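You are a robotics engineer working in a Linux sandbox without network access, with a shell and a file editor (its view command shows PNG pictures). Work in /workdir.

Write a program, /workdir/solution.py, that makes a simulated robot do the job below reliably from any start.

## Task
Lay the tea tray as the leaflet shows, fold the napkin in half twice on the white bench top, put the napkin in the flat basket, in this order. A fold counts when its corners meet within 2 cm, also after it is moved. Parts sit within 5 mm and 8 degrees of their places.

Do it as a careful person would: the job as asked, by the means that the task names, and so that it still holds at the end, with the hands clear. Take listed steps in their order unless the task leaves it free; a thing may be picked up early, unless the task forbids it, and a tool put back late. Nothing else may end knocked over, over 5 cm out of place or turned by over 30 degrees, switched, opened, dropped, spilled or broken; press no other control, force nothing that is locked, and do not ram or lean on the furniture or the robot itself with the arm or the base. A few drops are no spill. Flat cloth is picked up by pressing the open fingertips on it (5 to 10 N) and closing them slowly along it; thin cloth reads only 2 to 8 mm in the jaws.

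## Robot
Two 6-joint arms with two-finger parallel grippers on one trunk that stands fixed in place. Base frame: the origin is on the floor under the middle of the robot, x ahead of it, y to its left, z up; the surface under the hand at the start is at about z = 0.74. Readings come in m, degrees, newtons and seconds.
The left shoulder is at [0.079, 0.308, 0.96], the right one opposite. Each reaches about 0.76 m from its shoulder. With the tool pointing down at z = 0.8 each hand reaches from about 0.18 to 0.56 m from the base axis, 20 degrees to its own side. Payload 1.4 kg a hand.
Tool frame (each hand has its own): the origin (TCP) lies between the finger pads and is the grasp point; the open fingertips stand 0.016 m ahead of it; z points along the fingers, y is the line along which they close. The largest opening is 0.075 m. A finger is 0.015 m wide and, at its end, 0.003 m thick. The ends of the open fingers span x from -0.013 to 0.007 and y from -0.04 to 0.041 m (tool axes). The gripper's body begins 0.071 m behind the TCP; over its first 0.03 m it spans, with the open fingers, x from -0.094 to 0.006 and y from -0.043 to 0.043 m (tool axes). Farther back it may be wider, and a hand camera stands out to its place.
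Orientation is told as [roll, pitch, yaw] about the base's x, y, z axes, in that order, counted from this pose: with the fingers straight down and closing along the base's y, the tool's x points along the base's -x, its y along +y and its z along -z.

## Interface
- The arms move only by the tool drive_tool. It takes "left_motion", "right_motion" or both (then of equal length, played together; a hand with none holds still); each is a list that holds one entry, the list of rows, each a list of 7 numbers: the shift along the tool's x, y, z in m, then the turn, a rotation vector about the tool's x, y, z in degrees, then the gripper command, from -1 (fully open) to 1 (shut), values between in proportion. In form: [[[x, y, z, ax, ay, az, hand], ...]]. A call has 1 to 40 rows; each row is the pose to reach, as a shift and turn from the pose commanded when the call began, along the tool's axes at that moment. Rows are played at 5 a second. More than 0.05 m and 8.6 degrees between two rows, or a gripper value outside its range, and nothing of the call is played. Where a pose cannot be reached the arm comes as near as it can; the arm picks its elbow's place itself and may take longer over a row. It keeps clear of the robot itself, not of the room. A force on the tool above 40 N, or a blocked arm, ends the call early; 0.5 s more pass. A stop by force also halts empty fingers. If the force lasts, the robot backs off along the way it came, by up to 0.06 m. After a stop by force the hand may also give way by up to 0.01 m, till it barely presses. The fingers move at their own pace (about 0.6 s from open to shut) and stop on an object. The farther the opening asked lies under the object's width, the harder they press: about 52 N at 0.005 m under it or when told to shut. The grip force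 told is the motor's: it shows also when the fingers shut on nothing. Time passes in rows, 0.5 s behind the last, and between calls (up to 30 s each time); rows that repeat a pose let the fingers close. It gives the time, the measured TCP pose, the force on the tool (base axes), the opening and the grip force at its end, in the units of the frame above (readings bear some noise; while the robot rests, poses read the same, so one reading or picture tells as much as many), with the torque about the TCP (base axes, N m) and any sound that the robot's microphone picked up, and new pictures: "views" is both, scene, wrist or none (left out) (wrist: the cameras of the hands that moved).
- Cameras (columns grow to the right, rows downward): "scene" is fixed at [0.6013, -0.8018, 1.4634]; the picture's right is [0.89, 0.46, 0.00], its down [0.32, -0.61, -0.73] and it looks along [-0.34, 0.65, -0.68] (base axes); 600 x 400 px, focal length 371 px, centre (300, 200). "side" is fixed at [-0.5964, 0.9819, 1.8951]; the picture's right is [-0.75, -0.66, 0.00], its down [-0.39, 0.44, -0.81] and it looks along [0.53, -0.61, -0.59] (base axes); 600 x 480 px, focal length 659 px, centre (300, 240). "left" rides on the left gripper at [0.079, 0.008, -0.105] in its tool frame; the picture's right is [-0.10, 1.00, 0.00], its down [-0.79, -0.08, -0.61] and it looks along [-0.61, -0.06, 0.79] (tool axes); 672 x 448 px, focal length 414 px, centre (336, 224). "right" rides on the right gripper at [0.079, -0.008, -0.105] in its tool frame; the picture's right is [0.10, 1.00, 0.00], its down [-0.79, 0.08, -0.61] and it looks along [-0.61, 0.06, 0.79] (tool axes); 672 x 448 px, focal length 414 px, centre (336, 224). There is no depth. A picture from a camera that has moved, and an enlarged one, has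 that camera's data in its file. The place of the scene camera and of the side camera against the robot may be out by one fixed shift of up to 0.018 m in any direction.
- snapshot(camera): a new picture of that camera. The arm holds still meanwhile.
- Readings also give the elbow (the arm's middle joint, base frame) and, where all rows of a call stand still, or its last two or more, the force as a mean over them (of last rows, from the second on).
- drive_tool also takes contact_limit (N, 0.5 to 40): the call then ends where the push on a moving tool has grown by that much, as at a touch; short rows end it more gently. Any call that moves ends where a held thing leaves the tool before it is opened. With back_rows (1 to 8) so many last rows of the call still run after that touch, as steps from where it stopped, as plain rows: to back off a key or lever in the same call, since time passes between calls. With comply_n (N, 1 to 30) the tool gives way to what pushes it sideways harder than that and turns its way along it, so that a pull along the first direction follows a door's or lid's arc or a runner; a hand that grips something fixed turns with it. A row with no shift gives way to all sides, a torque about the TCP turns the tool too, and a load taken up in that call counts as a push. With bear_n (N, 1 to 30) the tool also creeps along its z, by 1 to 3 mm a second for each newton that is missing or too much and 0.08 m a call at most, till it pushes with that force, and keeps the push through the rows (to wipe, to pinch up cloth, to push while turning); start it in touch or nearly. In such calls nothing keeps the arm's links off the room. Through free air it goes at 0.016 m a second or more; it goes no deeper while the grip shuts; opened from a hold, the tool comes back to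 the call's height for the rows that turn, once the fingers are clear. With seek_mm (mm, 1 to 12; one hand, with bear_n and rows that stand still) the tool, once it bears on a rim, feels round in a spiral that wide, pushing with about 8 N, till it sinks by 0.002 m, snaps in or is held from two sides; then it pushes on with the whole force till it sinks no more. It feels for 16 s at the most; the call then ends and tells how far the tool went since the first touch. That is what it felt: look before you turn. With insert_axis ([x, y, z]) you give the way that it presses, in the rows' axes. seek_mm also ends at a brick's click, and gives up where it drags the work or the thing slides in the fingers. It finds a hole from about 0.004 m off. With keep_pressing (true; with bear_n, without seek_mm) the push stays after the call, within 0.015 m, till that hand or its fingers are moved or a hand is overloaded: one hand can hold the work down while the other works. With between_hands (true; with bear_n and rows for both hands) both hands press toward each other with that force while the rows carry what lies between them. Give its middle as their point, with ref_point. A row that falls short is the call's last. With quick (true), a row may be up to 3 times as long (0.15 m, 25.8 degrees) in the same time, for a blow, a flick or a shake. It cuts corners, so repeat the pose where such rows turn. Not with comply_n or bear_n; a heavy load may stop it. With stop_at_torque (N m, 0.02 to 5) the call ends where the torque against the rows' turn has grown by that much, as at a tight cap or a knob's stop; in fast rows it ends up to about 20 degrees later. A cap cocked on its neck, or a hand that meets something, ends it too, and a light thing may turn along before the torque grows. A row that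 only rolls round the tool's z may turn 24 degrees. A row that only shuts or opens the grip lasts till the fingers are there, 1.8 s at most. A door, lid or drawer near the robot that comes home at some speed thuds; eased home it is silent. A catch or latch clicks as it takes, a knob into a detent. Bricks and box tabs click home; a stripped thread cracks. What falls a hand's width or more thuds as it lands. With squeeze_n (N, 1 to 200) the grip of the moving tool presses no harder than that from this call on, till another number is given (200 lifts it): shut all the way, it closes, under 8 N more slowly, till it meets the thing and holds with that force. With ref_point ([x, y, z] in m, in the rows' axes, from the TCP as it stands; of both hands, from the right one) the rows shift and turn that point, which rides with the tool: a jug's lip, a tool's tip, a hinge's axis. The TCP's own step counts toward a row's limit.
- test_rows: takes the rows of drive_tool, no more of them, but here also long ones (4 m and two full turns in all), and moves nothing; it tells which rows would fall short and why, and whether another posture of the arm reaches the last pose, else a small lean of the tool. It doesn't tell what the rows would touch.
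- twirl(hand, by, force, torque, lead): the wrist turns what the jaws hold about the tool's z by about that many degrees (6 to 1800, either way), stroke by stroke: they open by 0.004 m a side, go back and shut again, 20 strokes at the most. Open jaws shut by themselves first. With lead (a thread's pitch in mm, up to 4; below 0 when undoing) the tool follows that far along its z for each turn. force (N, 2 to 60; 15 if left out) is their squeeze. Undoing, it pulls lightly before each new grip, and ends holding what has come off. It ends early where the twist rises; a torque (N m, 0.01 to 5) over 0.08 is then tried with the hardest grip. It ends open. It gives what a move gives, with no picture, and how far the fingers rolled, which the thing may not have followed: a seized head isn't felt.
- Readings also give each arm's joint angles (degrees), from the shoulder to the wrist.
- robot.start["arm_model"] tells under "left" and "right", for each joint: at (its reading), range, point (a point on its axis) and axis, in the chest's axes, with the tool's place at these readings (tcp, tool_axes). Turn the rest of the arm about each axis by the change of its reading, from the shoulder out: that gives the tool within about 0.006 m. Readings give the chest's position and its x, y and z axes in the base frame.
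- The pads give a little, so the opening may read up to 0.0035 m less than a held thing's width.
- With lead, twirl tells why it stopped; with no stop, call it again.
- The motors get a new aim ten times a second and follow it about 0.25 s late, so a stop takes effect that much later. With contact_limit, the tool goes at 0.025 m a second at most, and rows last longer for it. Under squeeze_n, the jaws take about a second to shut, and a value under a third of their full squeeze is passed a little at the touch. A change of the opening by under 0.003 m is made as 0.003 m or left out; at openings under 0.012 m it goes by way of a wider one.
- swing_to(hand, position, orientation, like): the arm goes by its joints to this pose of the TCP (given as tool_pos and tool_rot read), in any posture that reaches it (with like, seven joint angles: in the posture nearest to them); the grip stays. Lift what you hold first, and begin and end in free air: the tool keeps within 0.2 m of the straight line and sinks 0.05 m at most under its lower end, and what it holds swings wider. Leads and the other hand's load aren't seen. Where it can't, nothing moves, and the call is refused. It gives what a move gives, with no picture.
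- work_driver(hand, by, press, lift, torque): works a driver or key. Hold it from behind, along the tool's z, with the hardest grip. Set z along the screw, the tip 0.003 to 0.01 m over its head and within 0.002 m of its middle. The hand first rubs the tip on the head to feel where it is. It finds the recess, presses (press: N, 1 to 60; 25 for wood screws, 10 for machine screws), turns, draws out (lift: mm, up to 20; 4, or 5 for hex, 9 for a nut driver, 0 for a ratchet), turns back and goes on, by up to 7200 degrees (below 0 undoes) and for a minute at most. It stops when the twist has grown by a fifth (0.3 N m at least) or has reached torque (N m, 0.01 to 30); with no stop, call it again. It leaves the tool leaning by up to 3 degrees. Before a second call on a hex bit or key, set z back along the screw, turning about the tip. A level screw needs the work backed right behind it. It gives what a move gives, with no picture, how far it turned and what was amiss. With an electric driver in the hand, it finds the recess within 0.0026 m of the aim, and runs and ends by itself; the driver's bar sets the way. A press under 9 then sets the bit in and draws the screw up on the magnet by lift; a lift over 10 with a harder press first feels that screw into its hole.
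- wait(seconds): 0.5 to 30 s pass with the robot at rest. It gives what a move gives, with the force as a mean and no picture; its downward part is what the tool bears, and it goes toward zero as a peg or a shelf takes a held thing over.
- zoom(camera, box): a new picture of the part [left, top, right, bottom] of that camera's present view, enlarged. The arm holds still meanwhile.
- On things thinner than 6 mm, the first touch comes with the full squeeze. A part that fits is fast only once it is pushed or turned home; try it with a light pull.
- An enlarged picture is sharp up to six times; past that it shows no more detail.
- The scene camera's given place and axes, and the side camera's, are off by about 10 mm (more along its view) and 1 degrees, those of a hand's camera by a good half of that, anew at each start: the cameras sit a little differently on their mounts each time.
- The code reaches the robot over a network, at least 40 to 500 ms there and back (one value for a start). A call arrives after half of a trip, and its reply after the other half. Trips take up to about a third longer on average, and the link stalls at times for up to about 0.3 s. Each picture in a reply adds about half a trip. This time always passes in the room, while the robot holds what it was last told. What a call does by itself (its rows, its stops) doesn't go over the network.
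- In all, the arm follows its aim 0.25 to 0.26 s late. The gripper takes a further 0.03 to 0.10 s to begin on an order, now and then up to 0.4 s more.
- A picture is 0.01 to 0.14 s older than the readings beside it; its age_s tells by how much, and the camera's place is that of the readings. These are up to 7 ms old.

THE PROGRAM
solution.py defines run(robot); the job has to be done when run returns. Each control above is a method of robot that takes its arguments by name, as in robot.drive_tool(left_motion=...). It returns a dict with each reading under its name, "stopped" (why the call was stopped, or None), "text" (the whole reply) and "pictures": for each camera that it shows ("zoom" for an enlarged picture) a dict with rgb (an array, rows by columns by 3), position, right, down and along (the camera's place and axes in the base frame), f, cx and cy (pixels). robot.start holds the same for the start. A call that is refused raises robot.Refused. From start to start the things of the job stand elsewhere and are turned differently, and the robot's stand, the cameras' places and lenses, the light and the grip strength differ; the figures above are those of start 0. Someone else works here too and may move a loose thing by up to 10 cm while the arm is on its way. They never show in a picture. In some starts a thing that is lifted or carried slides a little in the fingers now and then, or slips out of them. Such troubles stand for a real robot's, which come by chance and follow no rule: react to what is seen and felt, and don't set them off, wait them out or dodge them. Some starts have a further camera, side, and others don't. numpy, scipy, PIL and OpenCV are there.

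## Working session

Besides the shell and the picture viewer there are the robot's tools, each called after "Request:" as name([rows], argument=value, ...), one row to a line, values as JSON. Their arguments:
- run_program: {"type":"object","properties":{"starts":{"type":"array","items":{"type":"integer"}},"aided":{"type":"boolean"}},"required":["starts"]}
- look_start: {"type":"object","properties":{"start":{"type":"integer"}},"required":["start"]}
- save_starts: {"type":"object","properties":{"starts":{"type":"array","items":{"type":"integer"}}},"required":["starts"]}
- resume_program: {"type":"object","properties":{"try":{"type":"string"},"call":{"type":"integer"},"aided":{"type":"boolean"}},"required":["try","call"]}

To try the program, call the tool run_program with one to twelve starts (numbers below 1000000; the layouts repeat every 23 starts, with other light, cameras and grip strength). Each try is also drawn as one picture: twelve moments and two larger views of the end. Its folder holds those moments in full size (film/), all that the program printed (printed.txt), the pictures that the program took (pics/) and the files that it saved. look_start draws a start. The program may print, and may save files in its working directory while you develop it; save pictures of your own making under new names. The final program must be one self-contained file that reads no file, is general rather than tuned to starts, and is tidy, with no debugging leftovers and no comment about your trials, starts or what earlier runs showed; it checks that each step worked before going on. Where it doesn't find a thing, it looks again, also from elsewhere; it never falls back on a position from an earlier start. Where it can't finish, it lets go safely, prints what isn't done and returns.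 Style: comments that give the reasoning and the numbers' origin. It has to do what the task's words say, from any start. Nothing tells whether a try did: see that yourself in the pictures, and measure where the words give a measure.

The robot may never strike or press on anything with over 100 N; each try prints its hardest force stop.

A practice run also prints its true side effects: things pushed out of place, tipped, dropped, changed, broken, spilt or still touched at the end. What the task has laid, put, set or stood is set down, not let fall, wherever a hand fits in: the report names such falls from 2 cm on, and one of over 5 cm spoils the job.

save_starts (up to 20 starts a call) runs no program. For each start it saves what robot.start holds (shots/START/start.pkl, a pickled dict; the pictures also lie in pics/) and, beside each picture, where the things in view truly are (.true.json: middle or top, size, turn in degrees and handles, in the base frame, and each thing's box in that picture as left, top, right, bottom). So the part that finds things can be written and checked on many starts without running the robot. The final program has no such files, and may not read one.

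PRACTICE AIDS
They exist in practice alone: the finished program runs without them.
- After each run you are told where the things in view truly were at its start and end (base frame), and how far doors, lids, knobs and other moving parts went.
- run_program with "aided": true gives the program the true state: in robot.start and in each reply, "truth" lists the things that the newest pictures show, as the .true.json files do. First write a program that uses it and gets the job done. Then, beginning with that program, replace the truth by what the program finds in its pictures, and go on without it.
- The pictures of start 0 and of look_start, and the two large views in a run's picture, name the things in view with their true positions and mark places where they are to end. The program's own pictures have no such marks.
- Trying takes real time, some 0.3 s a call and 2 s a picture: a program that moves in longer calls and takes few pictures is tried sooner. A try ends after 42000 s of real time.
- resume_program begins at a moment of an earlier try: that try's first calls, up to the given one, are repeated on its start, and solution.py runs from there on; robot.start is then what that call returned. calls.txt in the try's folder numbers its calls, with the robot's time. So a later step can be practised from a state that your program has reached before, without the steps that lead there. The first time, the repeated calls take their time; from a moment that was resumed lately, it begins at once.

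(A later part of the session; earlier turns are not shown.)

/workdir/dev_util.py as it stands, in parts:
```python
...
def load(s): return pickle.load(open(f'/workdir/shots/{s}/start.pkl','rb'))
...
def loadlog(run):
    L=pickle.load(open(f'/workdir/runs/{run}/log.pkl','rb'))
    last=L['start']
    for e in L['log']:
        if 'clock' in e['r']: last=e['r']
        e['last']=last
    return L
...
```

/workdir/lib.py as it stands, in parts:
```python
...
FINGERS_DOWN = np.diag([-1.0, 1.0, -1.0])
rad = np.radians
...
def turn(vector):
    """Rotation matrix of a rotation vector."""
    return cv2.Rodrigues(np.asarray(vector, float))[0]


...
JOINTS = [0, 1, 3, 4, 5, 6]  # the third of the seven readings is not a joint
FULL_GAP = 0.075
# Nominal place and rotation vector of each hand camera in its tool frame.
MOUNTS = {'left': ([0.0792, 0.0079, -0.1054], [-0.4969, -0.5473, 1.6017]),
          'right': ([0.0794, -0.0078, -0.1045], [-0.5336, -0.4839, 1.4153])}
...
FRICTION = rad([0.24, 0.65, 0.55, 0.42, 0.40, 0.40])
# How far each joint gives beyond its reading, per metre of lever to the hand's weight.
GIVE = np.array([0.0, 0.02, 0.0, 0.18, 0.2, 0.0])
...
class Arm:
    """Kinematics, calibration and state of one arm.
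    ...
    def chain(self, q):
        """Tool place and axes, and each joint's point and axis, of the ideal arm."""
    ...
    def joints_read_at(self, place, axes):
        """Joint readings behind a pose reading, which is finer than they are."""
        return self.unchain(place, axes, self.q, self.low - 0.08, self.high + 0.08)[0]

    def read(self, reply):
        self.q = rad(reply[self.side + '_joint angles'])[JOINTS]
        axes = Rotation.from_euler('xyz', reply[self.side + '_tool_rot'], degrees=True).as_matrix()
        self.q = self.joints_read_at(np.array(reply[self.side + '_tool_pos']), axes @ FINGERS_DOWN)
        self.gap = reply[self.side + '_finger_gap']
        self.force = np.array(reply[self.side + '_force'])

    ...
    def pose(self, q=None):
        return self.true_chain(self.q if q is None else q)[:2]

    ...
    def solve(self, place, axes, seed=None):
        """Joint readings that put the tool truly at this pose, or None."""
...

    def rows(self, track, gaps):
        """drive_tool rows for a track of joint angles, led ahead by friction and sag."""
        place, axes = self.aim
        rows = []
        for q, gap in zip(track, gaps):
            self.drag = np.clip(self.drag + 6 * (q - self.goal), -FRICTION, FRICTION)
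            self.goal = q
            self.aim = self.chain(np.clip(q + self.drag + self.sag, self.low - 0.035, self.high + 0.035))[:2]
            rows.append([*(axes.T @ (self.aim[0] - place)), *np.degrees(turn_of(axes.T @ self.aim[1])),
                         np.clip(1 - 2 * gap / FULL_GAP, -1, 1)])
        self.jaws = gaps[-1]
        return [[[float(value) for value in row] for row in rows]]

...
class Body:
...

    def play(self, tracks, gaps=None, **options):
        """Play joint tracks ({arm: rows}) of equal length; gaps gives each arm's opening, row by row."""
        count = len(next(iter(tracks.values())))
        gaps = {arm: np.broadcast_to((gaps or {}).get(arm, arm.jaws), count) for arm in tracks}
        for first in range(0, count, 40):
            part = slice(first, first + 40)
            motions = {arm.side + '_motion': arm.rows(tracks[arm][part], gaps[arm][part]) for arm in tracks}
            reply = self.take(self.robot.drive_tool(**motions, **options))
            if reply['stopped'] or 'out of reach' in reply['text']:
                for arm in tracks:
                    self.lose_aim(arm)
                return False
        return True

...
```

View /workdir/v/a.png

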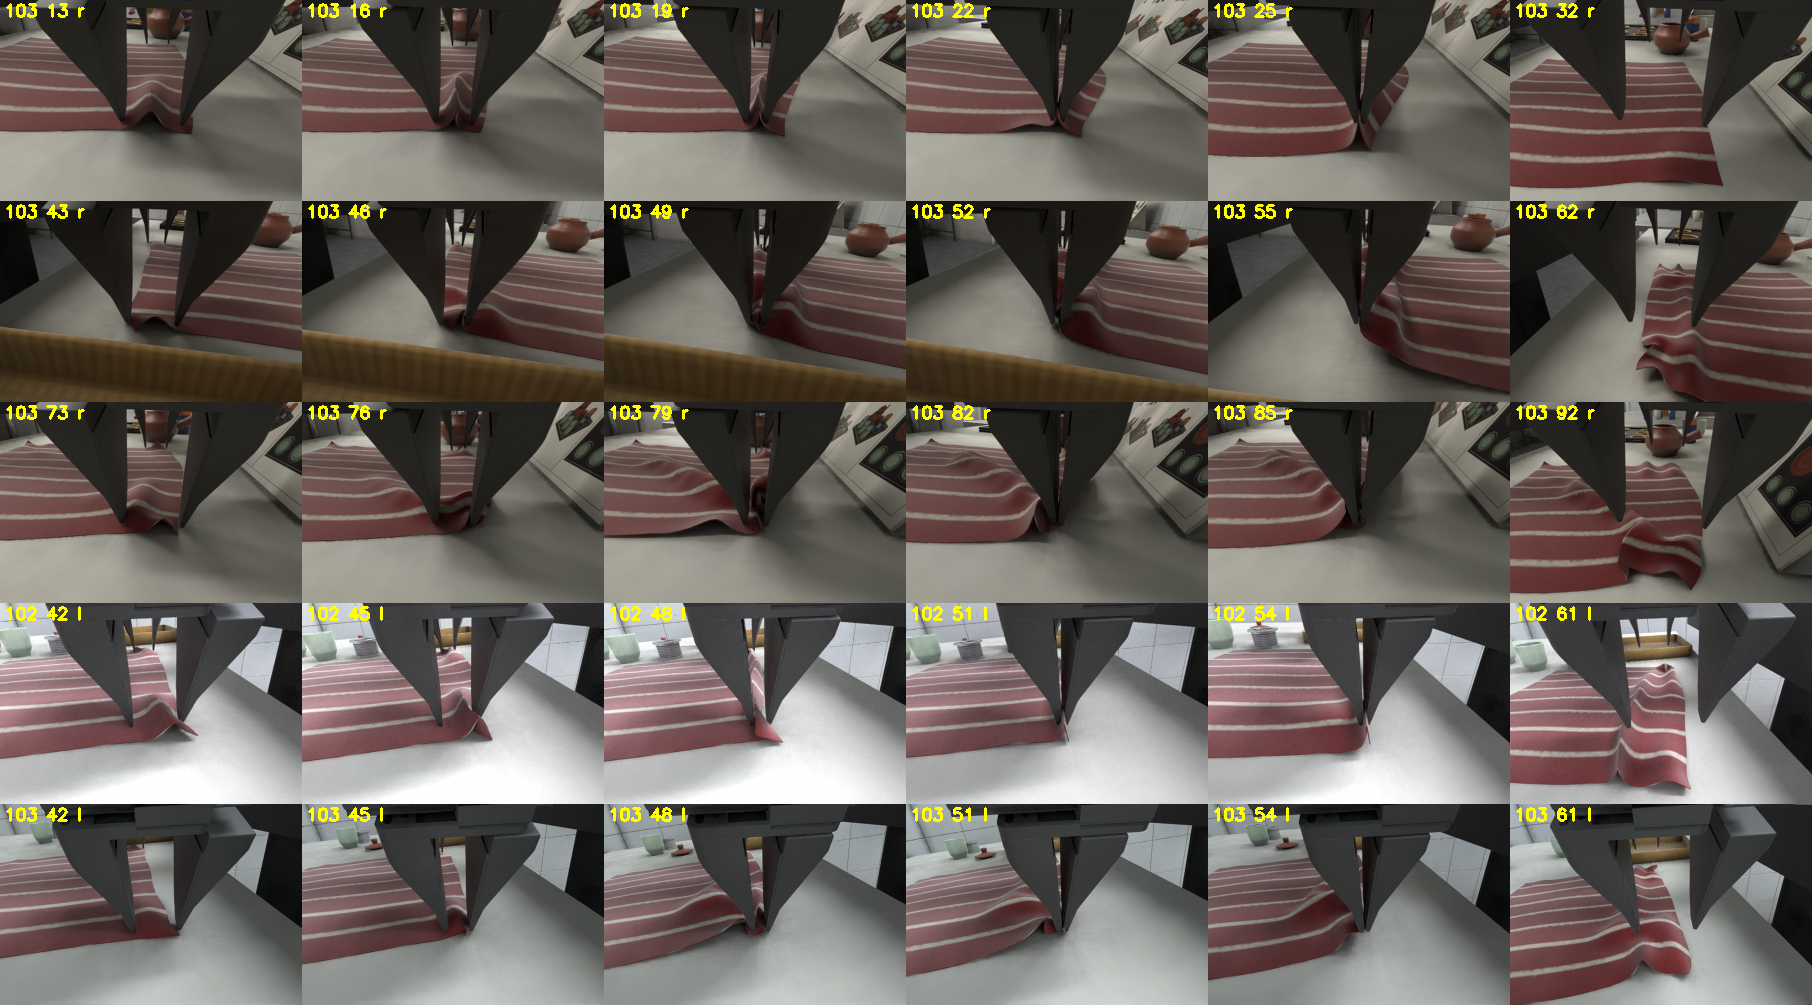

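```bash
cd /workdir
cat dev_util.py; cat > t35.py <<'E'
from dev_util import *
from lib import *
import glob
rows=[]
for d in sorted(glob.glob('runs/018_start*'))+sorted(glob.glob('runs/017_start*')):
    L=loadlog(d.split('/')[1]); arms={s:Arm(L['start'],s) for s in('left','right')}; aim={}
    for e in L['log']:
        r=e['r']; k=e['args']
        if 'clock' not in r or e['call'] not in('drive_tool','swing_to'): continue
        for a in arms.values(): a.read(r)
        if e['call']=='swing_to':
            aim[k['hand']]=(np.array(k['position']),Rotation.from_euler('xyz',k['orientation'],degrees=True).as_matrix()@FINGERS_DOWN); continue
        for s,a in arms.items():
            m=k.get(s+'_motion')
            if m is None or s not in aim: continue
            if r['stopped'] or 'out of reach' in r['text'] or 'bear_n' in k: aim.pop(s); continue
            row=np.array(m[0][-1]); p,R=aim[s]; aim[s]=(p+R@row[:3],R@turn(rad(row[3:6])))
            qc=a.joints_read_at(*aim[s]); P,Rr,pts,dirs=a.chain(a.q); J=np.vstack([np.cross(dirs,P-pts).T,dirs.T])
            tau=J.T@np.r_[r[s+'_force'],r[s+'_wrist_torque']]
            rows.append((d,s,qc-a.q,tau,r[s+'_force'][2]))
import collections
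for key in sorted({(r[0],r[1]) for r in rows})[::3]:
    X=np.array([r[2] for r in rows if r[:2]==key]); T=np.array([r[3] for r in rows if r[:2]==key])
    K=[-np.polyfit(X[:,j],T[:,j],1)[0] for j in range(6)]; c=[np.corrcoef(X[:,j],T[:,j])[0,1] for j in range(6)]
    print(key,len(X),np.round(K,1),np.round(c,2))
X=np.array([r[2] for r in rows]); T=np.array([r[3] for r in rows])
for j in range(6):
    p=np.polyfit(X[:,j],T[:,j],1); print(j,p,np.std(T[:,j]-np.polyval(p,X[:,j])),np.degrees(X[:,j].std()))
E
python3 t35.py
```

```text
import pickle, json, numpy as np, cv2
from PIL import Image
def load(s): return pickle.load(open(f'/workdir/shots/{s}/start.pkl','rb'))
def truth(s):
    import glob
    out=[]
    for f in glob.glob(f'/workdir/shots/{s}/pics/*.true.json'):
        for t in json.load(open(f))['things']:
            key=(t['name'],tuple(t.get('centre',t.get('top'))))
            if key not in [k for k,_ in out]: out.append((key,t))
    return [t for _,t in out]
def sheet(ims,cols,path,labels=None):
    h=max(i.shape[0] for i in ims); w=max(i.shape[1] for i in ims)
    rows=(len(ims)+cols-1)//cols
    S=np.zeros((rows*h,cols*w,3),np.uint8)
    for k,i in enumerate(ims):
        i=np.ascontiguousarray(i).copy()
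        if i.ndim==2: i=np.dstack([i]*3)
        if labels: cv2.putText(i,str(labels[k]),(4,16),0,0.55,(255,255,0),2)
        S[k//cols*h:k//cols*h+i.shape[0],k%cols*w:k%cols*w+i.shape[1]]=i
    Image.fromarray(S).save(path)
def loadlog(run):
    L=pickle.load(open(f'/workdir/runs/{run}/log.pkl','rb'))
    last=L['start']
    for e in L['log']:
        if 'clock' in e['r']: last=e['r']
        e['last']=last
    return L
def pic(e):
    c,p=next(iter(e['r']['pictures'].items()))
    return dict(p,rgb=cv2.imdecode(p['png'],1))
('runs/017_start100', 'left') 9 [37.4 49.7 91.4 12.6  9.3 10.9] [-0.46 -0.87 -0.81 -0.31 -0.32 -0.9 ]
('runs/017_start101', 'right') 15 [ 49.1  33.3 104.8  23.9   6.3   3.9] [-0.89 -0.59 -0.91 -0.37 -0.31 -0.54]
('runs/017_start103', 'left') 34 [ 30.   10.4  49.4 -24.1   2.8  10.3] [-0.39 -0.15 -0.51  0.28 -0.15 -0.42]
('runs/017_start104', 'right') 15 [58.7 27.5 87.2 39.1 11.4  6.2] [-0.76 -0.59 -0.65 -0.56 -0.46 -0.62]
('runs/017_start107', 'left') 13 [22.7 13.4 91.2 27.2  3.3  5.1] [-0.56 -0.26 -0.69 -0.25 -0.22 -0.56]
('runs/017_start108', 'right') 30 [ 36.1  29.  112.4  11.7  13.7   8. ] [-0.65 -0.51 -0.66 -0.15 -0.46 -0.5 ]
('runs/017_start111', 'left') 12 [ 59.6   3.   75.9 -44.4 -19.9   4.9] [-0.72 -0.04 -0.54  0.29  0.83 -0.2 ]
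('runs/017_start112', 'right') 55 [30.6 34.9 96.3 13.5  5.8  9.4] [-0.53 -0.56 -0.69 -0.16 -0.19 -0.54]
('runs/018_start100', 'left') 37 [37.1 24.6 33.2 35.7 -3.1 14.4] [-0.49 -0.39 -0.32 -0.45  0.2  -0.47]
('runs/018_start101', 'right') 40 [29.9 58.7 88.3 20.6  5.9 13.9] [-0.28 -0.74 -0.83 -0.34 -0.34 -0.44]
('runs/018_start103', 'left') 39 [43.1 46.6 81.8  1.2  0.1  8.6] [-0.41 -0.51 -0.74 -0.01 -0.01 -0.22]
('runs/018_start104', 'right') 41 [ 42.8  56.1 115.5 -16.8  10.7  16.5] [-0.6  -0.62 -0.79  0.21 -0.64 -0.66]
('runs/018_start107', 'left') 36 [84.9 63.4 43.5 23.7  6.4 13.1] [-0.76 -0.83 -0.47 -0.57 -0.45 -0.76]
('runs/018_start108', 'right') 35 [49.5 50.6 85.1  2.4  4.8 21.3] [-0.56 -0.58 -0.74 -0.04 -0.32 -0.64]
('runs/018_start111', 'left') 39 [57.5 39.7 78.3  4.7 -9.2 15. ] [-0.6  -0.52 -0.66 -0.05  0.36 -0.72]
('runs/018_start112', 'right') 28 [ 71.2  61.7 115.7  28.7  -3.4  15.1] [-0.74 -0.68 -0.76 -0.29  0.11 -0.57]
0 [-4.68930693e+01 -6.24917239e-03] 0.3314729959733792 0.2794625583846929
1 [-39.62698577  -0.05663755] 1.2232839668359363 1.0344538727901296
2 [-80.95097677   0.1334963 ] 1.1838344021071237 0.8124163445859406
3 [-10.25048892   0.23544458] 1.1712166988351211 0.8862591817074659
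4 [-5.33998071  0.01365205] 0.1525986345335135 0.5156895788994811
5 [-1.05174246e+01 -3.76765570e-03] 0.14865441219292833 0.4178836095571978
```

```bash
cd /workdir && python3 - <<'E'
s=open('t35.py').read()
s=s.replace("rows.append((d,s,qc-a.q,tau,r[s+'_force'][2]))","rows.append((d,s,qc-a.q,J,np.r_[r[s+'_force'],r[s+'_wrist_torque']]))")
s=s[:s.index('import collections')]+'''
pickle.dump(rows,open('/tmp/stiff.pkl','wb'))
'''
open('t35.py','w').write(s)
E
python3 t35.py; python3 - <<'E'
import pickle,numpy as np
np.set_printoptions(precision=2,suppress=True,linewidth=160)
rows=pickle.load(open('/tmp/stiff.pkl','rb')); print(len(rows))
A=np.array([-np.linalg.inv(J.T)*dq for _,_,dq,J,w in rows]); W=np.array([r[4] for r in rows])
for sl,name in((slice(0,3),'force'),(slice(3,6),'torque')):
    K,*_=np.linalg.lstsq(A[:,sl].reshape(-1,6),W[:,sl].ravel(),rcond=None); print(name,K,(A[:,sl]@K-W[:,sl]).std(0),W[:,sl].std(0))
for r in rows[:40]: print(r[1][0],np.degrees(r[2]),r[4])
E
```

```text
1306
force [41.21 27.33 18.82 -1.57  2.66  5.37] [3.58 2.1  2.08] [4.41 2.66 2.96]
torque [ 2.11 -0.68  0.65  0.63  3.83  4.83] [0.08 0.08 0.04] [0.09 0.09 0.05]
l [ 0.03 -0.01  0.01 -0.    0.   -0.07] [ 0.1   0.2   0.3  -0.01  0.    0.03]
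r [0. 0. 0. 0. 0. 0.] [ 0.1   1.7  -0.1   0.01  0.   -0.01]
r [-0.23 -0.47 -0.92 -0.28 -0.31  0.41] [-0.5   1.8  -2.4   0.    0.05  0.02]
l [ 0.2   0.57  0.13 -0.58 -0.67 -0.29] [-10.     3.3   -0.2    0.03  -0.03   0.03]
r [ 0.11  0.84 -0.65  0.8  -0.39 -0.57] [-7.5  -3.8   0.   -0.02 -0.06 -0.06]
l [ 0.31 -0.08  1.27 -0.77  0.54  0.32] [-12.1    6.5    1.4   -0.07  -0.04  -0.05]
r [ 0.12  1.13 -0.06 -0.13 -0.37 -0.63] [ 0.    0.4   2.   -0.04  0.04 -0.03]
l [ 0.29 -1.29  1.29 -0.56  0.62  0.15] [ 6.   -2.7  -0.8  -0.07  0.05 -0.03]
r [ 0.03  0.99 -0.89  0.39 -0.38 -0.37] [-1.7  -1.1  -0.3  -0.02 -0.02 -0.04]
l [ 0.24 -1.47  0.21  0.11  0.55 -0.05] [ 5.1  -2.7  -2.1  -0.02  0.03  0.04]
r [-0.06  0.86 -0.83  0.36 -0.44  0.14] [-6.3  -1.9   0.6  -0.02 -0.03  0.04]
l [ 0.2  -1.56  0.28 -0.09  0.55  0.2 ] [ 6.3  -2.8  -2.3  -0.02 -0.01 -0.03]
r [-0.07 -0.12  0.   -0.12 -0.47  0.09] [ 7.8   3.3   0.5  -0.05  0.04  0.04]
l [ 0.16  1.11 -0.45 -0.29  0.51  0.28] [-2.8   2.1   1.5  -0.03  0.03 -0.01]
r [-0.06  0.89  0.88 -1.19 -0.44  0.14] [ 1.3   0.6   3.4  -0.02  0.14  0.02]
l [ 0.16  1.96 -0.26 -1.33  0.51  0.29] [-3.5   2.1   4.5  -0.09  0.19  0.01]
r [-0.04  2.19  1.25 -2.86 -0.44  0.16] [ 1.2   0.9   8.5  -0.01  0.29  0.02]
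l [ 0.46  0.38  0.94  0.54 -0.49  0.8 ] [ 6.3  -1.9   2.5  -0.04  0.01 -0.01]
r [ 0.33  1.03  1.6   0.34 -1.12  0.05] [ 5.1   1.7   4.9  -0.01  0.11  0.06]
l [ 0.46  0.38  0.94  0.54 -0.49  0.8 ] [ 5.5  -2.3   2.5  -0.03  0.06 -0.05]
r [ 0.34  1.03  1.56  0.36 -1.11  0.16] [6.   0.8  4.4  0.01 0.17 0.03]
l [ 0.24 -0.61 -1.41  1.26 -0.13  0.45] [-0.1  -0.3  -2.    0.04 -0.06 -0.02]
r [ 0.01 -1.02 -0.66  0.89 -0.17  0.1 ] [ 0.2   0.4  -2.8  -0.07 -0.08 -0.02]
l [-0.35  0.73 -0.52 -0.85  0.55 -0.61] [-9.9   4.3  -0.2  -0.06  0.09  0.03]
r [-0.22  0.93 -0.49 -0.63  0.54 -0.19] [-3.8  -1.    1.2   0.05  0.13 -0.01]
l [ 0.21 -0.72  0.68 -1.11  0.02  0.18] [ 4.3  -2.6  -0.3   0.11  0.05  0.  ]
r [ 0.25 -0.88  0.75 -0.81  0.8  -0.01] [ 3.4   1.3  -2.8   0.02  0.12  0.12]
l [ 0.28  0.93  0.27 -0.77  1.22  0.49] [ 1.2  -0.7   3.6   0.06  0.17 -0.03]
r [ 0.28  0.89  0.48 -0.33  0.37  0.39] [ 0.3  -1.3   5.1  -0.02  0.16  0.09]
l [ 0.08  1.02 -0.42 -0.88  1.09  0.15] [-2.2   3.3   3.1  -0.06  0.12 -0.05]
r [0.11 0.81 0.61 0.37 0.12 0.35] [ 1.8  -1.1   2.    0.07  0.06  0.09]
r [-0.1   0.43  0.37  0.87  0.13  0.25] [ 0.    1.7   3.1  -0.04 -0.01  0.04]
l [ 0.11  0.95 -0.33 -0.97  0.99  0.14] [-1.2   1.7   2.4   0.03  0.09 -0.05]
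r [-0.25  0.39  0.38  0.32 -0.03 -0.08] [ 0.7   0.4   1.3   0.05 -0.04  0.04]
l [ 0.23 -0.52 -0.67  0.57 -0.45  0.45] [ 0.4   0.2  -3.3  -0.04 -0.07  0.01]
r [ 0.02 -0.89 -0.68  1.07  0.43  0.19] [ 1.9  -0.2  -2.8   0.04 -0.02  0.06]
l [-0.34  0.69 -0.93  0.64 -0.39  0.28] [-2.3  -4.1  -2.6   0.03  0.02 -0.03]
r [-0.28  0.69 -0.73  0.45 -0.56  0.26] [-5.4  -4.4  -3.2   0.02 -0.08  0.03]
r [-0.32 -0.49  0.07 -0.2  -0.09  0.28] [-2.7  -1.1  -2.   -0.02 -0.11  0.07]
l [-0.31  0.69 -0.84  0.66 -0.37  0.31] [-1.3  -2.4  -2.7   0.09  0.   -0.05]
```

```bash
cd /workdir && python3 - <<'E'
import pickle,numpy as np
np.set_printoptions(precision=2,suppress=True,linewidth=160)
rows=pickle.load(open('/tmp/stiff.pkl','rb'))
last={};A=[];W=[];run=[];DQ=[];T=[]
for d,s,dq,J,w in rows:
    if (d,s) in last:
        dq0,J0,w0=last[d,s]
        if abs(J-J0).max()<.03 and abs(dq-dq0).max()>.005: A.append(-np.linalg.inv(J.T)*(dq-dq0)); W.append(w-w0); run.append(d); DQ.append(dq-dq0); T.append(J.T@(w-w0))
    last[d,s]=dq,J,w
A,W,run,DQ,T=map(np.array,(A,W,run,DQ,T)); print(len(A))
for sl,name in((slice(0,3),'force'),(slice(3,6),'torque')):
    K,*_=np.linalg.lstsq(A[:,sl].reshape(-1,6),W[:,sl].ravel(),rcond=None); print(name,K,(A[:,sl]@K-W[:,sl]).std(0),W[:,sl].std(0))
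for j in range(6):
    k=-(DQ[:,j]@T[:,j])/(DQ[:,j]@DQ[:,j]); print(j,k,(T[:,j]+k*DQ[:,j]).std(),T[:,j].std())
X=DQ.reshape(len(DQ),6); print(-np.linalg.lstsq(X,T,rcond=None)[0].T)
E
```

```text
505
force [ 36.92  32.93  16.66   6.02 -14.37   4.26] [5.19 2.84 1.89] [6.07 3.37 3.32]
torque [-1.73 -0.61  0.7   0.06  3.71  3.2 ] [0.07 0.08 0.05] [0.08 0.09 0.05]
0 28.088079656440474 0.45772703152653615 0.4630857630977807
1 33.411230564029644 1.370399455597576 1.5504849331271027
2 83.24542085532053 1.7009223474527908 2.004072964875328
3 8.010161523034299 1.6001650874064877 1.6056100305453915
4 2.127723549000662 0.18292766535696495 0.1831618442898391
5 5.341954642378437 0.2076781815116285 0.20935497570426276
[[ 27.63  -0.72   1.87  -1.45   2.69   3.11]
 [  6.86  27.3   71.88   0.55   2.71  -4.15]
 [ 25.62  -6.99 108.88  29.98   5.12  -3.09]
 [ 16.83 -22.92  74.69  31.03   0.76  -1.12]
 [-13.76   1.66  -0.42   0.26   2.26  -2.89]
 [ 10.26  -1.77  -0.18  -1.97   0.48   4.  ]]
```

```bash
cd /workdir && python3 - <<'E'
import pickle,numpy as np
np.set_printoptions(precision=2,suppress=True,linewidth=160)
rows=pickle.load(open('/tmp/stiff.pkl','rb'))
last={};S=[]
for d,s,dq,J,w in rows:
    if (d,s) in last:
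        dq0,J0,w0=last[d,s]
        if abs(J-J0).max()<.03 and abs(dq-dq0).max()>.005: S.append((dq-dq0,J,w-w0))
    last[d,s]=dq,J,w
W=np.array([s[2] for s in S])
def test(name,f):
    A=np.array([-f(J)*dq for dq,J,w in S]); K,*_=np.linalg.lstsq(A.reshape(-1,6),W[:,:3].ravel(),rcond=None); print(name,K,(A@K-W[:,:3]).std(0),W[:,:3].std(0)); return K
test('pinv',lambda J:np.linalg.pinv(J[:3].T))
test('first3',lambda J:np.c_[np.linalg.inv(J[:3,:3].T),np.zeros((3,3))])
for lam in(.01,.03,.1,.3,1,3):
    test('damped %g'%lam,lambda J:np.linalg.solve(J@J.T+np.diag([1e-5]*3+[lam]*3),J)[:3])
E
```

```text
pinv [  56.02   43.86  186.67   75.35   -5.81 -256.13] [5.   2.65 1.42] [6.07 3.37 3.32]
first3 [37.91 46.3  34.82  0.    0.    0.  ] [5.11 2.77 2.07] [6.07 3.37 3.32]
damped 0.01 [ 36.72  37.09  19.62   8.79 -15.72   4.63] [5.16 2.82 1.67] [6.07 3.37 3.32]
damped 0.03 [ 36.63  42.87  25.09  13.09 -18.16   5.25] [5.11 2.79 1.4 ] [6.07 3.37 3.32]
damped 0.1 [ 37.5   51.74  41.06  22.96 -25.95   6.43] [5.02 2.73 1.19] [6.07 3.37 3.32]
damped 0.3 [ 40.4   52.27  73.08  45.37 -42.97   7.21] [4.97 2.68 1.3 ] [6.07 3.37 3.32]
damped 1 [ 42.8   45.15 128.48  70.01 -24.62   4.39] [4.97 2.64 1.37] [6.07 3.37 3.32]
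damped 3 [ 50.1   43.53 162.85  74.68 -15.08 -32.79] [4.99 2.64 1.39] [6.07 3.37 3.32]
```

```bash
cd /workdir && cat > t36.py <<'E'
from dev_util import *
from lib import *
np.set_printoptions(precision=2,suppress=True,linewidth=160)
S=[]
for d in('019_start102','019_start103'):
    L=loadlog(d); arms={s:Arm(L['start'],s) for s in('left','right')}; q0={}; ok=False; prev=None
    for e in L['log']:
        r=e['r']; k=e['args']
        if 'clock' not in r or e['call'] not in('drive_tool','swing_to'): continue
        if 'bear_n' in k and prev is False: q0={s:a.q.copy() for s,a in arms.items()}; ok=True; n=0
        for a in arms.values(): a.read(r)
        prev='bear_n' in k
        if prev:
            n+=1
            if r['stopped']: ok=False
            if ok:
                for s,a in arms.items():
                    P,R,pts,dirs=a.chain(a.q); P=P+.016*R[:,2]; J=np.vstack([np.cross(dirs,P-pts).T,dirs.T]); S.append((d,s,n,a.q-q0[s],J,r[s+'_force'][2])); print(d,s,n,np.degrees(a.q-q0[s]),r[s+'_force'],J[2],np.degrees(np.linalg.solve(J,[0,0,-.01,0,0,0])))
S=[s for s in S if s[2]>=3]
A=np.zeros((len(S)*6,6+len(S))); b=np.concatenate([s[3] for s in S])
for i,s in enumerate(S): A[6*i:6*i+6,:6]=np.diag(s[4][2]*s[5]); A[6*i:6*i+6,6+i]=np.linalg.solve(s[4],[0,0,-1,0,0,0])
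x=np.linalg.lstsq(A,b,rcond=None)[0]; print(1/x[:6],x[6:]*1e3,np.degrees((A@x-b).reshape(-1,6).std(0)),np.degrees(b.reshape(-1,6).std(0)))
E
python3 t36.py 2>&1 | cut -c1-200 | awk 'NR%2==1 || NR>38'
```

```text
/workdir/t36.py:22: RuntimeWarning: divide by zero encountered in divide
019_start102 left 1 [-0.14  0.13  0.15 -0.34 -0.41 -0.01] [-3.0, 1.0, 8.4] [-0.   -0.45 -0.25 -0.03 -0.03 -0.  ] [-0.    1.15  0.38 -1.53  0.   -0.  ]
019_start102 left 2 [-0.32  0.32  0.05 -0.15 -0.96  0.01] [-6.5, 0.8, 10.2] [-0.   -0.45 -0.24 -0.03 -0.03 -0.  ] [-0.    1.15  0.37 -1.53  0.    0.  ]
019_start102 left 3 [-0.25  0.34  0.   -0.24 -1.13  0.12] [-4.6, 1.4, 11.4] [-0.   -0.45 -0.25 -0.03 -0.03 -0.  ] [-0.    1.15  0.37 -1.53 -0.   -0.  ]
019_start102 left 1 [ 0.08  0.21  0.12 -0.74 -0.05  0.01] [-2.0, 2.2, 12.6] [-0.   -0.25 -0.18 -0.05 -0.02 -0.  ] [ 0.    2.52  0.46 -2.98  0.   -0.  ]
019_start102 left 2 [-0.15  0.63  0.08 -2.19 -0.74  0.08] [-2.8, 2.6, 13.4] [-0.   -0.26 -0.19 -0.05 -0.02 -0.  ] [ 0.    2.53  0.44 -2.97  0.    0.  ]
019_start102 left 3 [-0.19  0.78 -0.06 -3.25 -0.77  0.2 ] [1.0, -0.2, 8.7] [-0.   -0.26 -0.19 -0.06 -0.02 -0.  ] [-0.    2.52  0.44 -2.96 -0.   -0.  ]
019_start102 left 4 [-0.07  1.04 -0.05 -4.28 -0.77  0.3 ] [0.6, 1.2, 10.6] [-0.   -0.27 -0.19 -0.06 -0.02 -0.  ] [ 0.    2.53  0.43 -2.96  0.    0.  ]
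019_start102 left 5 [-0.13  1.08 -0.07 -4.27 -1.07  0.25] [-1.7, 2.4, 11.4] [-0.   -0.27 -0.19 -0.06 -0.02 -0.  ] [-0.    2.53  0.43 -2.96  0.   -0.  ]
019_start102 left 1 [-0.02  0.3  -0.21 -0.05 -0.12  0.06] [-6.7, 3.0, 7.0] [-0.   -0.48 -0.25 -0.02 -0.03 -0.  ] [ 0.    1.02  0.46 -1.47  0.    0.  ]
019_start102 left 2 [-0.25  0.48 -0.4  -1.37 -1.06  0.16] [-4.8, 0.9, 9.6] [-0.   -0.48 -0.26 -0.02 -0.03 -0.  ] [ 0.    1.02  0.45 -1.47 -0.   -0.  ]
019_start102 left 3 [-0.23  0.51 -0.41 -1.47 -1.13  0.3 ] [0.0, -0.2, 8.8] [-0.   -0.48 -0.26 -0.02 -0.03 -0.  ] [ 0.    1.02  0.45 -1.47  0.    0.  ]
019_start102 left 4 [-0.23  0.46 -0.18 -2.49 -1.28  0.36] [-2.2, 0.9, 10.2] [-0.   -0.49 -0.26 -0.03 -0.03 -0.  ] [ 0.    1.03  0.44 -1.47  0.   -0.  ]
019_start102 left 5 [-0.37  0.62 -0.3  -3.43 -1.62  0.41] [-1.3, 1.3, 10.9] [-0.   -0.49 -0.27 -0.03 -0.03 -0.  ] [-0.    1.03  0.43 -1.46 -0.   -0.  ]
019_start103 left 1 [-0.    0.21 -0.02 -0.43 -0.14 -0.  ] [-2.3, 2.2, 11.2] [-0.   -0.45 -0.24 -0.02 -0.03 -0.  ] [ 0.    1.13  0.38 -1.52 -0.   -0.  ]
019_start103 left 2 [-0.02  0.44 -0.08 -1.67 -1.4   0.17] [-3.5, 2.4, 13.8] [-0.   -0.45 -0.25 -0.02 -0.04 -0.  ] [ 0.    1.14  0.37 -1.51  0.   -0.  ]
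019_start103 left 3 [ 0.02  0.52  0.03 -2.67 -1.91  0.37] [-4.5, 1.0, 13.4] [-0.   -0.46 -0.25 -0.03 -0.04 -0.  ] [-0.    1.15  0.36 -1.51 -0.   -0.  ]
019_start103 left 4 [ 0.02  0.65 -0.12 -2.86 -2.16  0.29] [-4.9, 2.7, 14.4] [-0.   -0.46 -0.25 -0.03 -0.04 -0.  ] [-0.    1.15  0.36 -1.5   0.   -0.  ]
019_start103 left 1 [ 0.09  0.15  0.06 -0.31 -0.06  0.11] [-3.5, 2.8, 15.5] [-0.   -0.24 -0.17 -0.04 -0.03 -0.  ] [ 0.    2.52  0.45 -2.96 -0.    0.  ]
019_start103 left 1 [-0.02  0.27 -0.08 -0.83 -0.54  0.59] [-2.4, 0.8, 10.9] [-0.   -0.47 -0.25 -0.02 -0.04  0.  ] [-0.    1.07  0.4  -1.47  0.   -0.  ]
019_start103 right 1 [ 0.1   0.89  0.59 -1.42 -0.11  0.43] [-5.1, -2.8, 9.8] [ 0.   -0.49 -0.26 -0.03 -0.03 -0.  ] [ 0.    1.03  0.44 -1.47  0.    0.  ]
019_start103 left 2 [ 0.04  0.49 -0.2  -1.94 -1.48  1.04] [-3.9, 1.4, 14.1] [-0.   -0.47 -0.25 -0.02 -0.04  0.  ] [-0.    1.08  0.39 -1.47 -0.   -0.  ]
019_start103 right 2 [ 0.    1.3   0.17 -2.1  -1.58  0.94] [-4.8, -1.7, 12.7] [ 0.   -0.49 -0.26 -0.03 -0.04 -0.  ] [-0.    1.03  0.43 -1.46  0.   -0.  ]
019_start103 left 3 [-0.04  0.85 -0.65 -2.85 -2.2   1.05] [-5.0, 2.5, 14.5] [-0.   -0.48 -0.26 -0.03 -0.04  0.  ] [-0.    1.08  0.38 -1.46  0.    0.  ]
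019_start103 right 3 [-0.02  1.42  0.14 -3.27 -2.3   0.98] [-5.8, -2.3, 14.3] [ 0.   -0.49 -0.27 -0.04 -0.04 -0.  ] [-0.    1.04  0.42 -1.46  0.   -0.  ]
019_start103 left 4 [-0.01  0.84 -0.38 -5.06 -2.29  1.15] [-4.3, 0.5, 13.2] [-0.   -0.49 -0.26 -0.04 -0.04 -0.  ] [ 0.    1.09  0.37 -1.46 -0.   -0.  ]
019_start103 right 4 [ 0.09  1.7  -0.26 -4.92 -2.38  1.18] [-4.9, -2.0, 13.4] [ 0.   -0.5  -0.28 -0.04 -0.04 -0.  ] [ 0.    1.04  0.42 -1.45  0.   -0.  ]
019_start103 left 5 [-0.02  1.11 -0.63 -5.89 -2.36  0.89] [-3.5, 0.4, 13.7] [-0.   -0.49 -0.27 -0.04 -0.04 -0.  ] [ 0.    1.09  0.36 -1.45 -0.    0.  ]
019_start103 right 5 [ 0.06  1.83 -0.27 -6.16 -2.5   0.97] [-5.7, -2.1, 13.9] [ 0.   -0.51 -0.28 -0.05 -0.04 -0.  ] [ 0.    1.04  0.4  -1.45 -0.   -0.  ]
[    inf 1395.36  276.91   15.49   15.86   -2.53] [-1.18  5.73  4.14  1.74  5.55  2.71  5.27  5.31  5.02  7.08  8.58  8.76 12.07 16.25  8.31  4.51  8.81  8.29  9.69 12.17 17.98 18.52 21.15 22.95] [0.1
```

```bash
cd /workdir && python3 - <<'E'
s=open('src/20_arm.py').read()
s=s.replace("""# How far each joint gives beyond""","""# The joints' stiffness in N m per radian, from how far the arm gives under a known push.
STIFFNESS = np.array([80.0, 80.0, 80.0, 10.0, 10.0, 10.0])
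# How far each joint gives beyond""")
s=s.replace("""FULL_GAP = 0.075
""","""FULL_GAP = 0.075
FINGERTIP = 0.016  # ahead of the TCP
""")
s=s.replace('''    def rows(self, track, gaps):
        """drive_tool rows for a track of joint angles, led ahead by friction and sag."""
        place, axes = self.aim
        rows = []
        for q, gap in zip(track, gaps):
            self.drag = np.clip(self.drag + 6 * (q - self.goal), -FRICTION, FRICTION)
            self.goal = q
            self.aim = self.chain(np.clip(q + self.drag + self.sag, self.low - 0.035, self.high + 0.035))[:2]
''','''    def tips(self):
        place, axes = self.pose()
        return place + FINGERTIP * axes[:, 2]

    def lead_per_newton(self, q):
        """The command's lead that presses the fingertips straight down.

        A command that merely lies below the bench would also tip the hand, for the joints give unequally.
        """
        place, axes, points, directions = self.chain(q + self.offset)
        return -np.cross(directions, place + FINGERTIP * axes[:, 2] - points)[:, 2] / STIFFNESS

    def rows(self, track, gaps, pushes):
        """drive_tool rows for a track of joint angles, led ahead by friction, sag and the push."""
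        place, axes = self.aim
        rows = []
        for q, gap, push in zip(track, gaps, pushes):
            self.drag = np.clip(self.drag + 6 * (q - self.goal), -FRICTION, FRICTION)
            self.goal = q
            lead = self.drag + self.sag + push * self.lead_per_newton(q)
            self.aim = self.chain(np.clip(q + lead, self.low - 0.035, self.high + 0.035))[:2]
''')
s=s.replace('''    def play(self, tracks, gaps=None, **options):
        """Play joint tracks ({arm: rows}) of equal length; gaps gives each arm's opening, row by row."""
''','''    def play(self, tracks, gaps=None, pushes=0.0, **options):
        """Play joint tracks ({arm: rows}) of equal length; gaps gives each arm's opening, row by row."""
''')
open('src/20_arm.py','w').write(s)
s=open('src/25_body.py').read()
s=s.replace('''    def play(self, tracks, gaps=None, **options):
        """Play joint tracks ({arm: rows}) of equal length; gaps gives each arm's opening, row by row."""
''','''    def play(self, tracks, gaps=None, pushes=0.0, **options):
        """Play joint tracks ({arm: rows}) of equal length, with each arm's opening and the downward push row by row."""
''')
s=s.replace("arm.rows(tracks[arm][part], gaps[arm][part]) for arm in tracks}","arm.rows(tracks[arm][part], gaps[arm][part], np.broadcast_to(pushes, count)[part])\n                       for arm in tracks}")
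open('src/25_body.py','w').write(s)
E
grep -n "FINGERTIP =" src/*.py; grep -n "\.rows(" src/*.py *.py | grep -v "lib.py\|solution.py"
```

```text
src/20_arm.py:5:FINGERTIP = 0.016  # ahead of the TCP
src/35_calibrate.py:9:FINGERTIP = 0.016
src/25_body.py:22:            motions = {arm.side + '_motion': arm.rows(tracks[arm][part], gaps[arm][part], np.broadcast_to(pushes, count)[part])
```

```bash
cd /workdir && cat src/70_tray.py | head -60; cat src/60_survey.py
```

```text
# ---------------------------------------------------------------- laying the tray

# Where a part belongs: on a ring of the tray, or at `offset` from the foot of its `host`, the teapot.
# `turned` parts must also face the way the tray does. It waits `hover` above that and is let go at `drop`.
Seat = namedtuple('Seat', 'ring turned host offset hover drop', defaults=(0, False, None, 0, 0.028, 0.0))
Hold = namedtuple('Hold', 'cost axes')
Hop = namedtuple('Hop', 'cost arm pick_axes spot put_axes')

YAWS = rad(np.arange(0, 360, 15))
TILTS = (0, 8, 16, 24, 32, 40, 46, 52, 58, 64)
# Seen at a slant, an error in height shows as one in place; so a part is seated by a steep hand.
STEEP_TILTS = TILTS[:4]
HOVER = 0.065
CARRY_STEP = 0.028
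# How far a part may sit off in the fingers (ahead, sideways, up): the jaws centre it, but it can swing between them.
IN_HAND = np.array([0.004, 0.001, 0.004, 0.02, 0.06, 0.05])


def seat_pose(room, part, seat):
    """The part as it is to stand in the end."""
    place = seat.host.place + seat.offset if seat.host else room.tray.ring(seat.ring)
    return Part(part.kind, place, room.tray.axes if seat.turned else about_z(part.yaw))


def grip_place(part, axes):
    return part.at(part.kind.grip.height * UP) - part.kind.grip.ahead * axes[:, 2]


def open_for(part, margin=0.012):
    return min(FULL_GAP, part.kind.grip.width + 2 * margin)


def holds(room, arm, part, pose, tilts, gap, near=(), rise=0.0):
    """The ways in which an arm can hold a part at a pose and `rise` above it, by tilt and yaw in the part's frame."""
    kept = room.parts
    room.parts = room.others(part) + [pose]
    clearance = room.gauge(arm, [pose, *near], alone=True)
    room.parts = kept
    found = {}
    for tilt, (index, yaw) in product(tilts, enumerate(YAWS)):
        axes = hand_axes(pose.yaw + yaw, rad(tilt))
        place = grip_place(pose, axes)
        there = arm.solve(place, axes)
        before = None if there is None else arm.solve(place - HOVER * axes[:, 2], axes, there)
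        if before is None or rise and arm.solve(place + rise * UP, axes, there) is None:
            continue
        space = min(clearance(q, gap) for q in (there, (there + before) / 2, before))
        if space > 0.003:
            slack = min(np.minimum(q - arm.low, arm.high - q).min() for q in (there, before))
            found[tilt, index] = Hold(tilt / 30 + 150 * max(0, 0.016 - space) + 8 * max(0, 0.25 - slack)
                                      + 2 * max(0, EASY_ELBOW - there[2]) + 0.15 * abs(there[5]), axes)
    return found


def best_hop(room, arm, part, picks, spot, tilts, turned, near=()):
    """The best way to take the part to a spot with one of these holds, or None."""
    puts = holds(room, arm, part, spot, sorted({tilt for tilt, _ in picks} & set(tilts)), open_for(part, 0.005), near, 0.05)
    hops = [Hop(pick.cost + put.cost + 0.1 * abs(turn_of(put.axes @ pick.axes.T)[2]), arm, pick.axes, spot, put.axes)
            for (tilt, yaw), pick in picks.items() for (put_tilt, put_yaw), put in puts.items()
            if tilt == put_tilt and (yaw == put_yaw or not turned)]
# ---------------------------------------------------------------- the survey

WORK_AREA = (0.19, -0.80), (0.86, 0.74)
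# Looks over the left half of the bench, mirrored for the right: spot (x, y), yaw, tilt, distance.
# The first four cover it; the others see it from elsewhere.
OVERVIEW = [(0.32, 0.33, 0, 0, 0.38), (0.52, 0.50, 10, 12, 0.40), (0.54, 0.16, -10, 12, 0.40), (0.66, 0.34, 0, 22, 0.42),
            (0.36, 0.14, -40, 5, 0.38), (0.36, 0.54, 40, 5, 0.38), (0.58, 0.26, -45, 18, 0.40),
            (0.58, 0.46, 45, 18, 0.40), (0.62, 0.02, -20, 25, 0.40), (0.66, 0.62, 25, 25, 0.42)]
# Looks at a landmark (yaw, tilt, distance) that turn the wrist's three joints enough to tell their errors apart.
ROUND_LOOKS = [(0, 0, 0.34), (70, 0, 0.33), (-70, 0, 0.33), (40, 12, 0.35), (-40, 12, 0.35), (100, 10, 0.33),
               (-100, 10, 0.33)]
SIDE_LOOKS = [(45, 15, 0.42), (80, 20, 0.45), (110, 20, 0.45)]


def overview(room, arm, looks):
    views = (room.peer(arm, np.array([x, arm.sign * y, BENCH]), arm.sign * yaw, tilt, distance)
             for x, y, yaw, tilt, distance in looks)
    return [view for view in views if view]


def looks_everywhere(room, looks):
    views = []
    for arm in room.body.arms:
        room.park(room.body.other(arm))
        views += overview(room, arm, looks)
    return views


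def looks_at(room, spot, swings, tilt, distance):
    """Pictures of a spot by the nearer hand, from these directions off its straight way there, each when asked for."""
    arm = min(room.body.arms, key=lambda arm: arm.bearing(spot)[1])
    room.park(room.body.other(arm))
    ahead = np.degrees(arm.bearing(spot)[0])
    yield from filter(None, (room.peer(arm, spot, ahead + swing, tilt, distance) for swing in swings))


def sightings_of(landmark, views):
    """What these views tell of a landmark that is known only roughly, if they show enough of it."""
    found = []
    for view in views:
        score, seen = landmark.search(view, np.degrees(landmark.yaw) + np.arange(-15, 16, 5))
        try:
            if score > 0.45:
                found.append(seen.sight(view)._replace(landmark=landmark))
        except Trouble:
            pass
    return found


def calibrate(room, arm, kind):
    """Find the landmark on an arm's side of the bench and calibrate the arm by it; gives it and the views taken."""
    room.park(room.body.other(arm))
    views = []
    for looks in (OVERVIEW[:4], OVERVIEW[4:]):
        views += overview(room, arm, looks)
        score, landmark = max((kind.search(view) for view in views), key=lambda match: match[0])
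        if score > 0.62:
            break
    if score < 0.5:
        raise Trouble(f'the {kind.__name__.lower()} is not to be seen')
    close = [view for view in (room.peer(arm, landmark.place, *look) for look in ROUND_LOOKS) if view]
    # The tray ties the second arm into the first one's frame.
    across_bench = [view for view in (room.peer(arm, room.tray.place, *look) for look in SIDE_LOOKS if room.tray) if view]
    views += close + across_bench
    find_mount(arm, views)
    for view in views:
        view.recalibrate()
    sightings = sightings_of(landmark, close) + sightings_of(room.tray, across_bench)
    while len(sightings) >= 3:
        misfits = fit_arm(arm, sightings, [landmark])
        if misfits.max() < 3:
            for view in views:
                view.recalibrate()
            return landmark, views
        del sightings[misfits.argmax()]
    raise Trouble(f'the {arm.side} arm could not be calibrated')


def find_parts(room, views):
    """Find the seven parts, looking again from elsewhere if one is not seen twice over."""
    for looks in (OVERVIEW[4:], OVERVIEW[:4], ()):
        # The teapot comes first, as bits of it look like its lid.
        parts = []
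        for kind, count in ((TEAPOT, 1), (TIN, 1), (CUP, 3), (LID, 1), (STRAINER, 1)):
            parts += agreed_parts(kind, views, *WORK_AREA, BENCH, parts)[:count]
        if len(parts) == 7 and min(part.score for part in parts) > 0.55:
            break
        views = views + looks_everywhere(room, looks)
    if len(parts) < 7:
        raise Trouble('not all parts of the tea set are to be seen')
    room.parts, room.unknown = parts, 0.0
    tin = parts[1]
    for view in views:
        seek_label(room, tin, view)


def seek_label(room, tin, view):
    """Unless the tin's turn is known, learn what this view tells of it."""
    if view and not room.label_known and view.inside(view.pixels(tin.middle)):
        seen = tin.fitted(view, standing(TIN), room.others(tin))
        if seen.score > 0.7:
            room.note_label(seen, view, room.others(tin))
            tin.axes = seen.axes


def survey(room):
    """Calibrate both arms and find everything on the bench."""
    room.tray, left_views = calibrate(room, room.body.left, Tray)
    room.basket, right_views = calibrate(room, room.body.right, Basket)
    room.leaflet = Leaflet.search(left_views + right_views)
    find_parts(room, left_views + right_views)
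```

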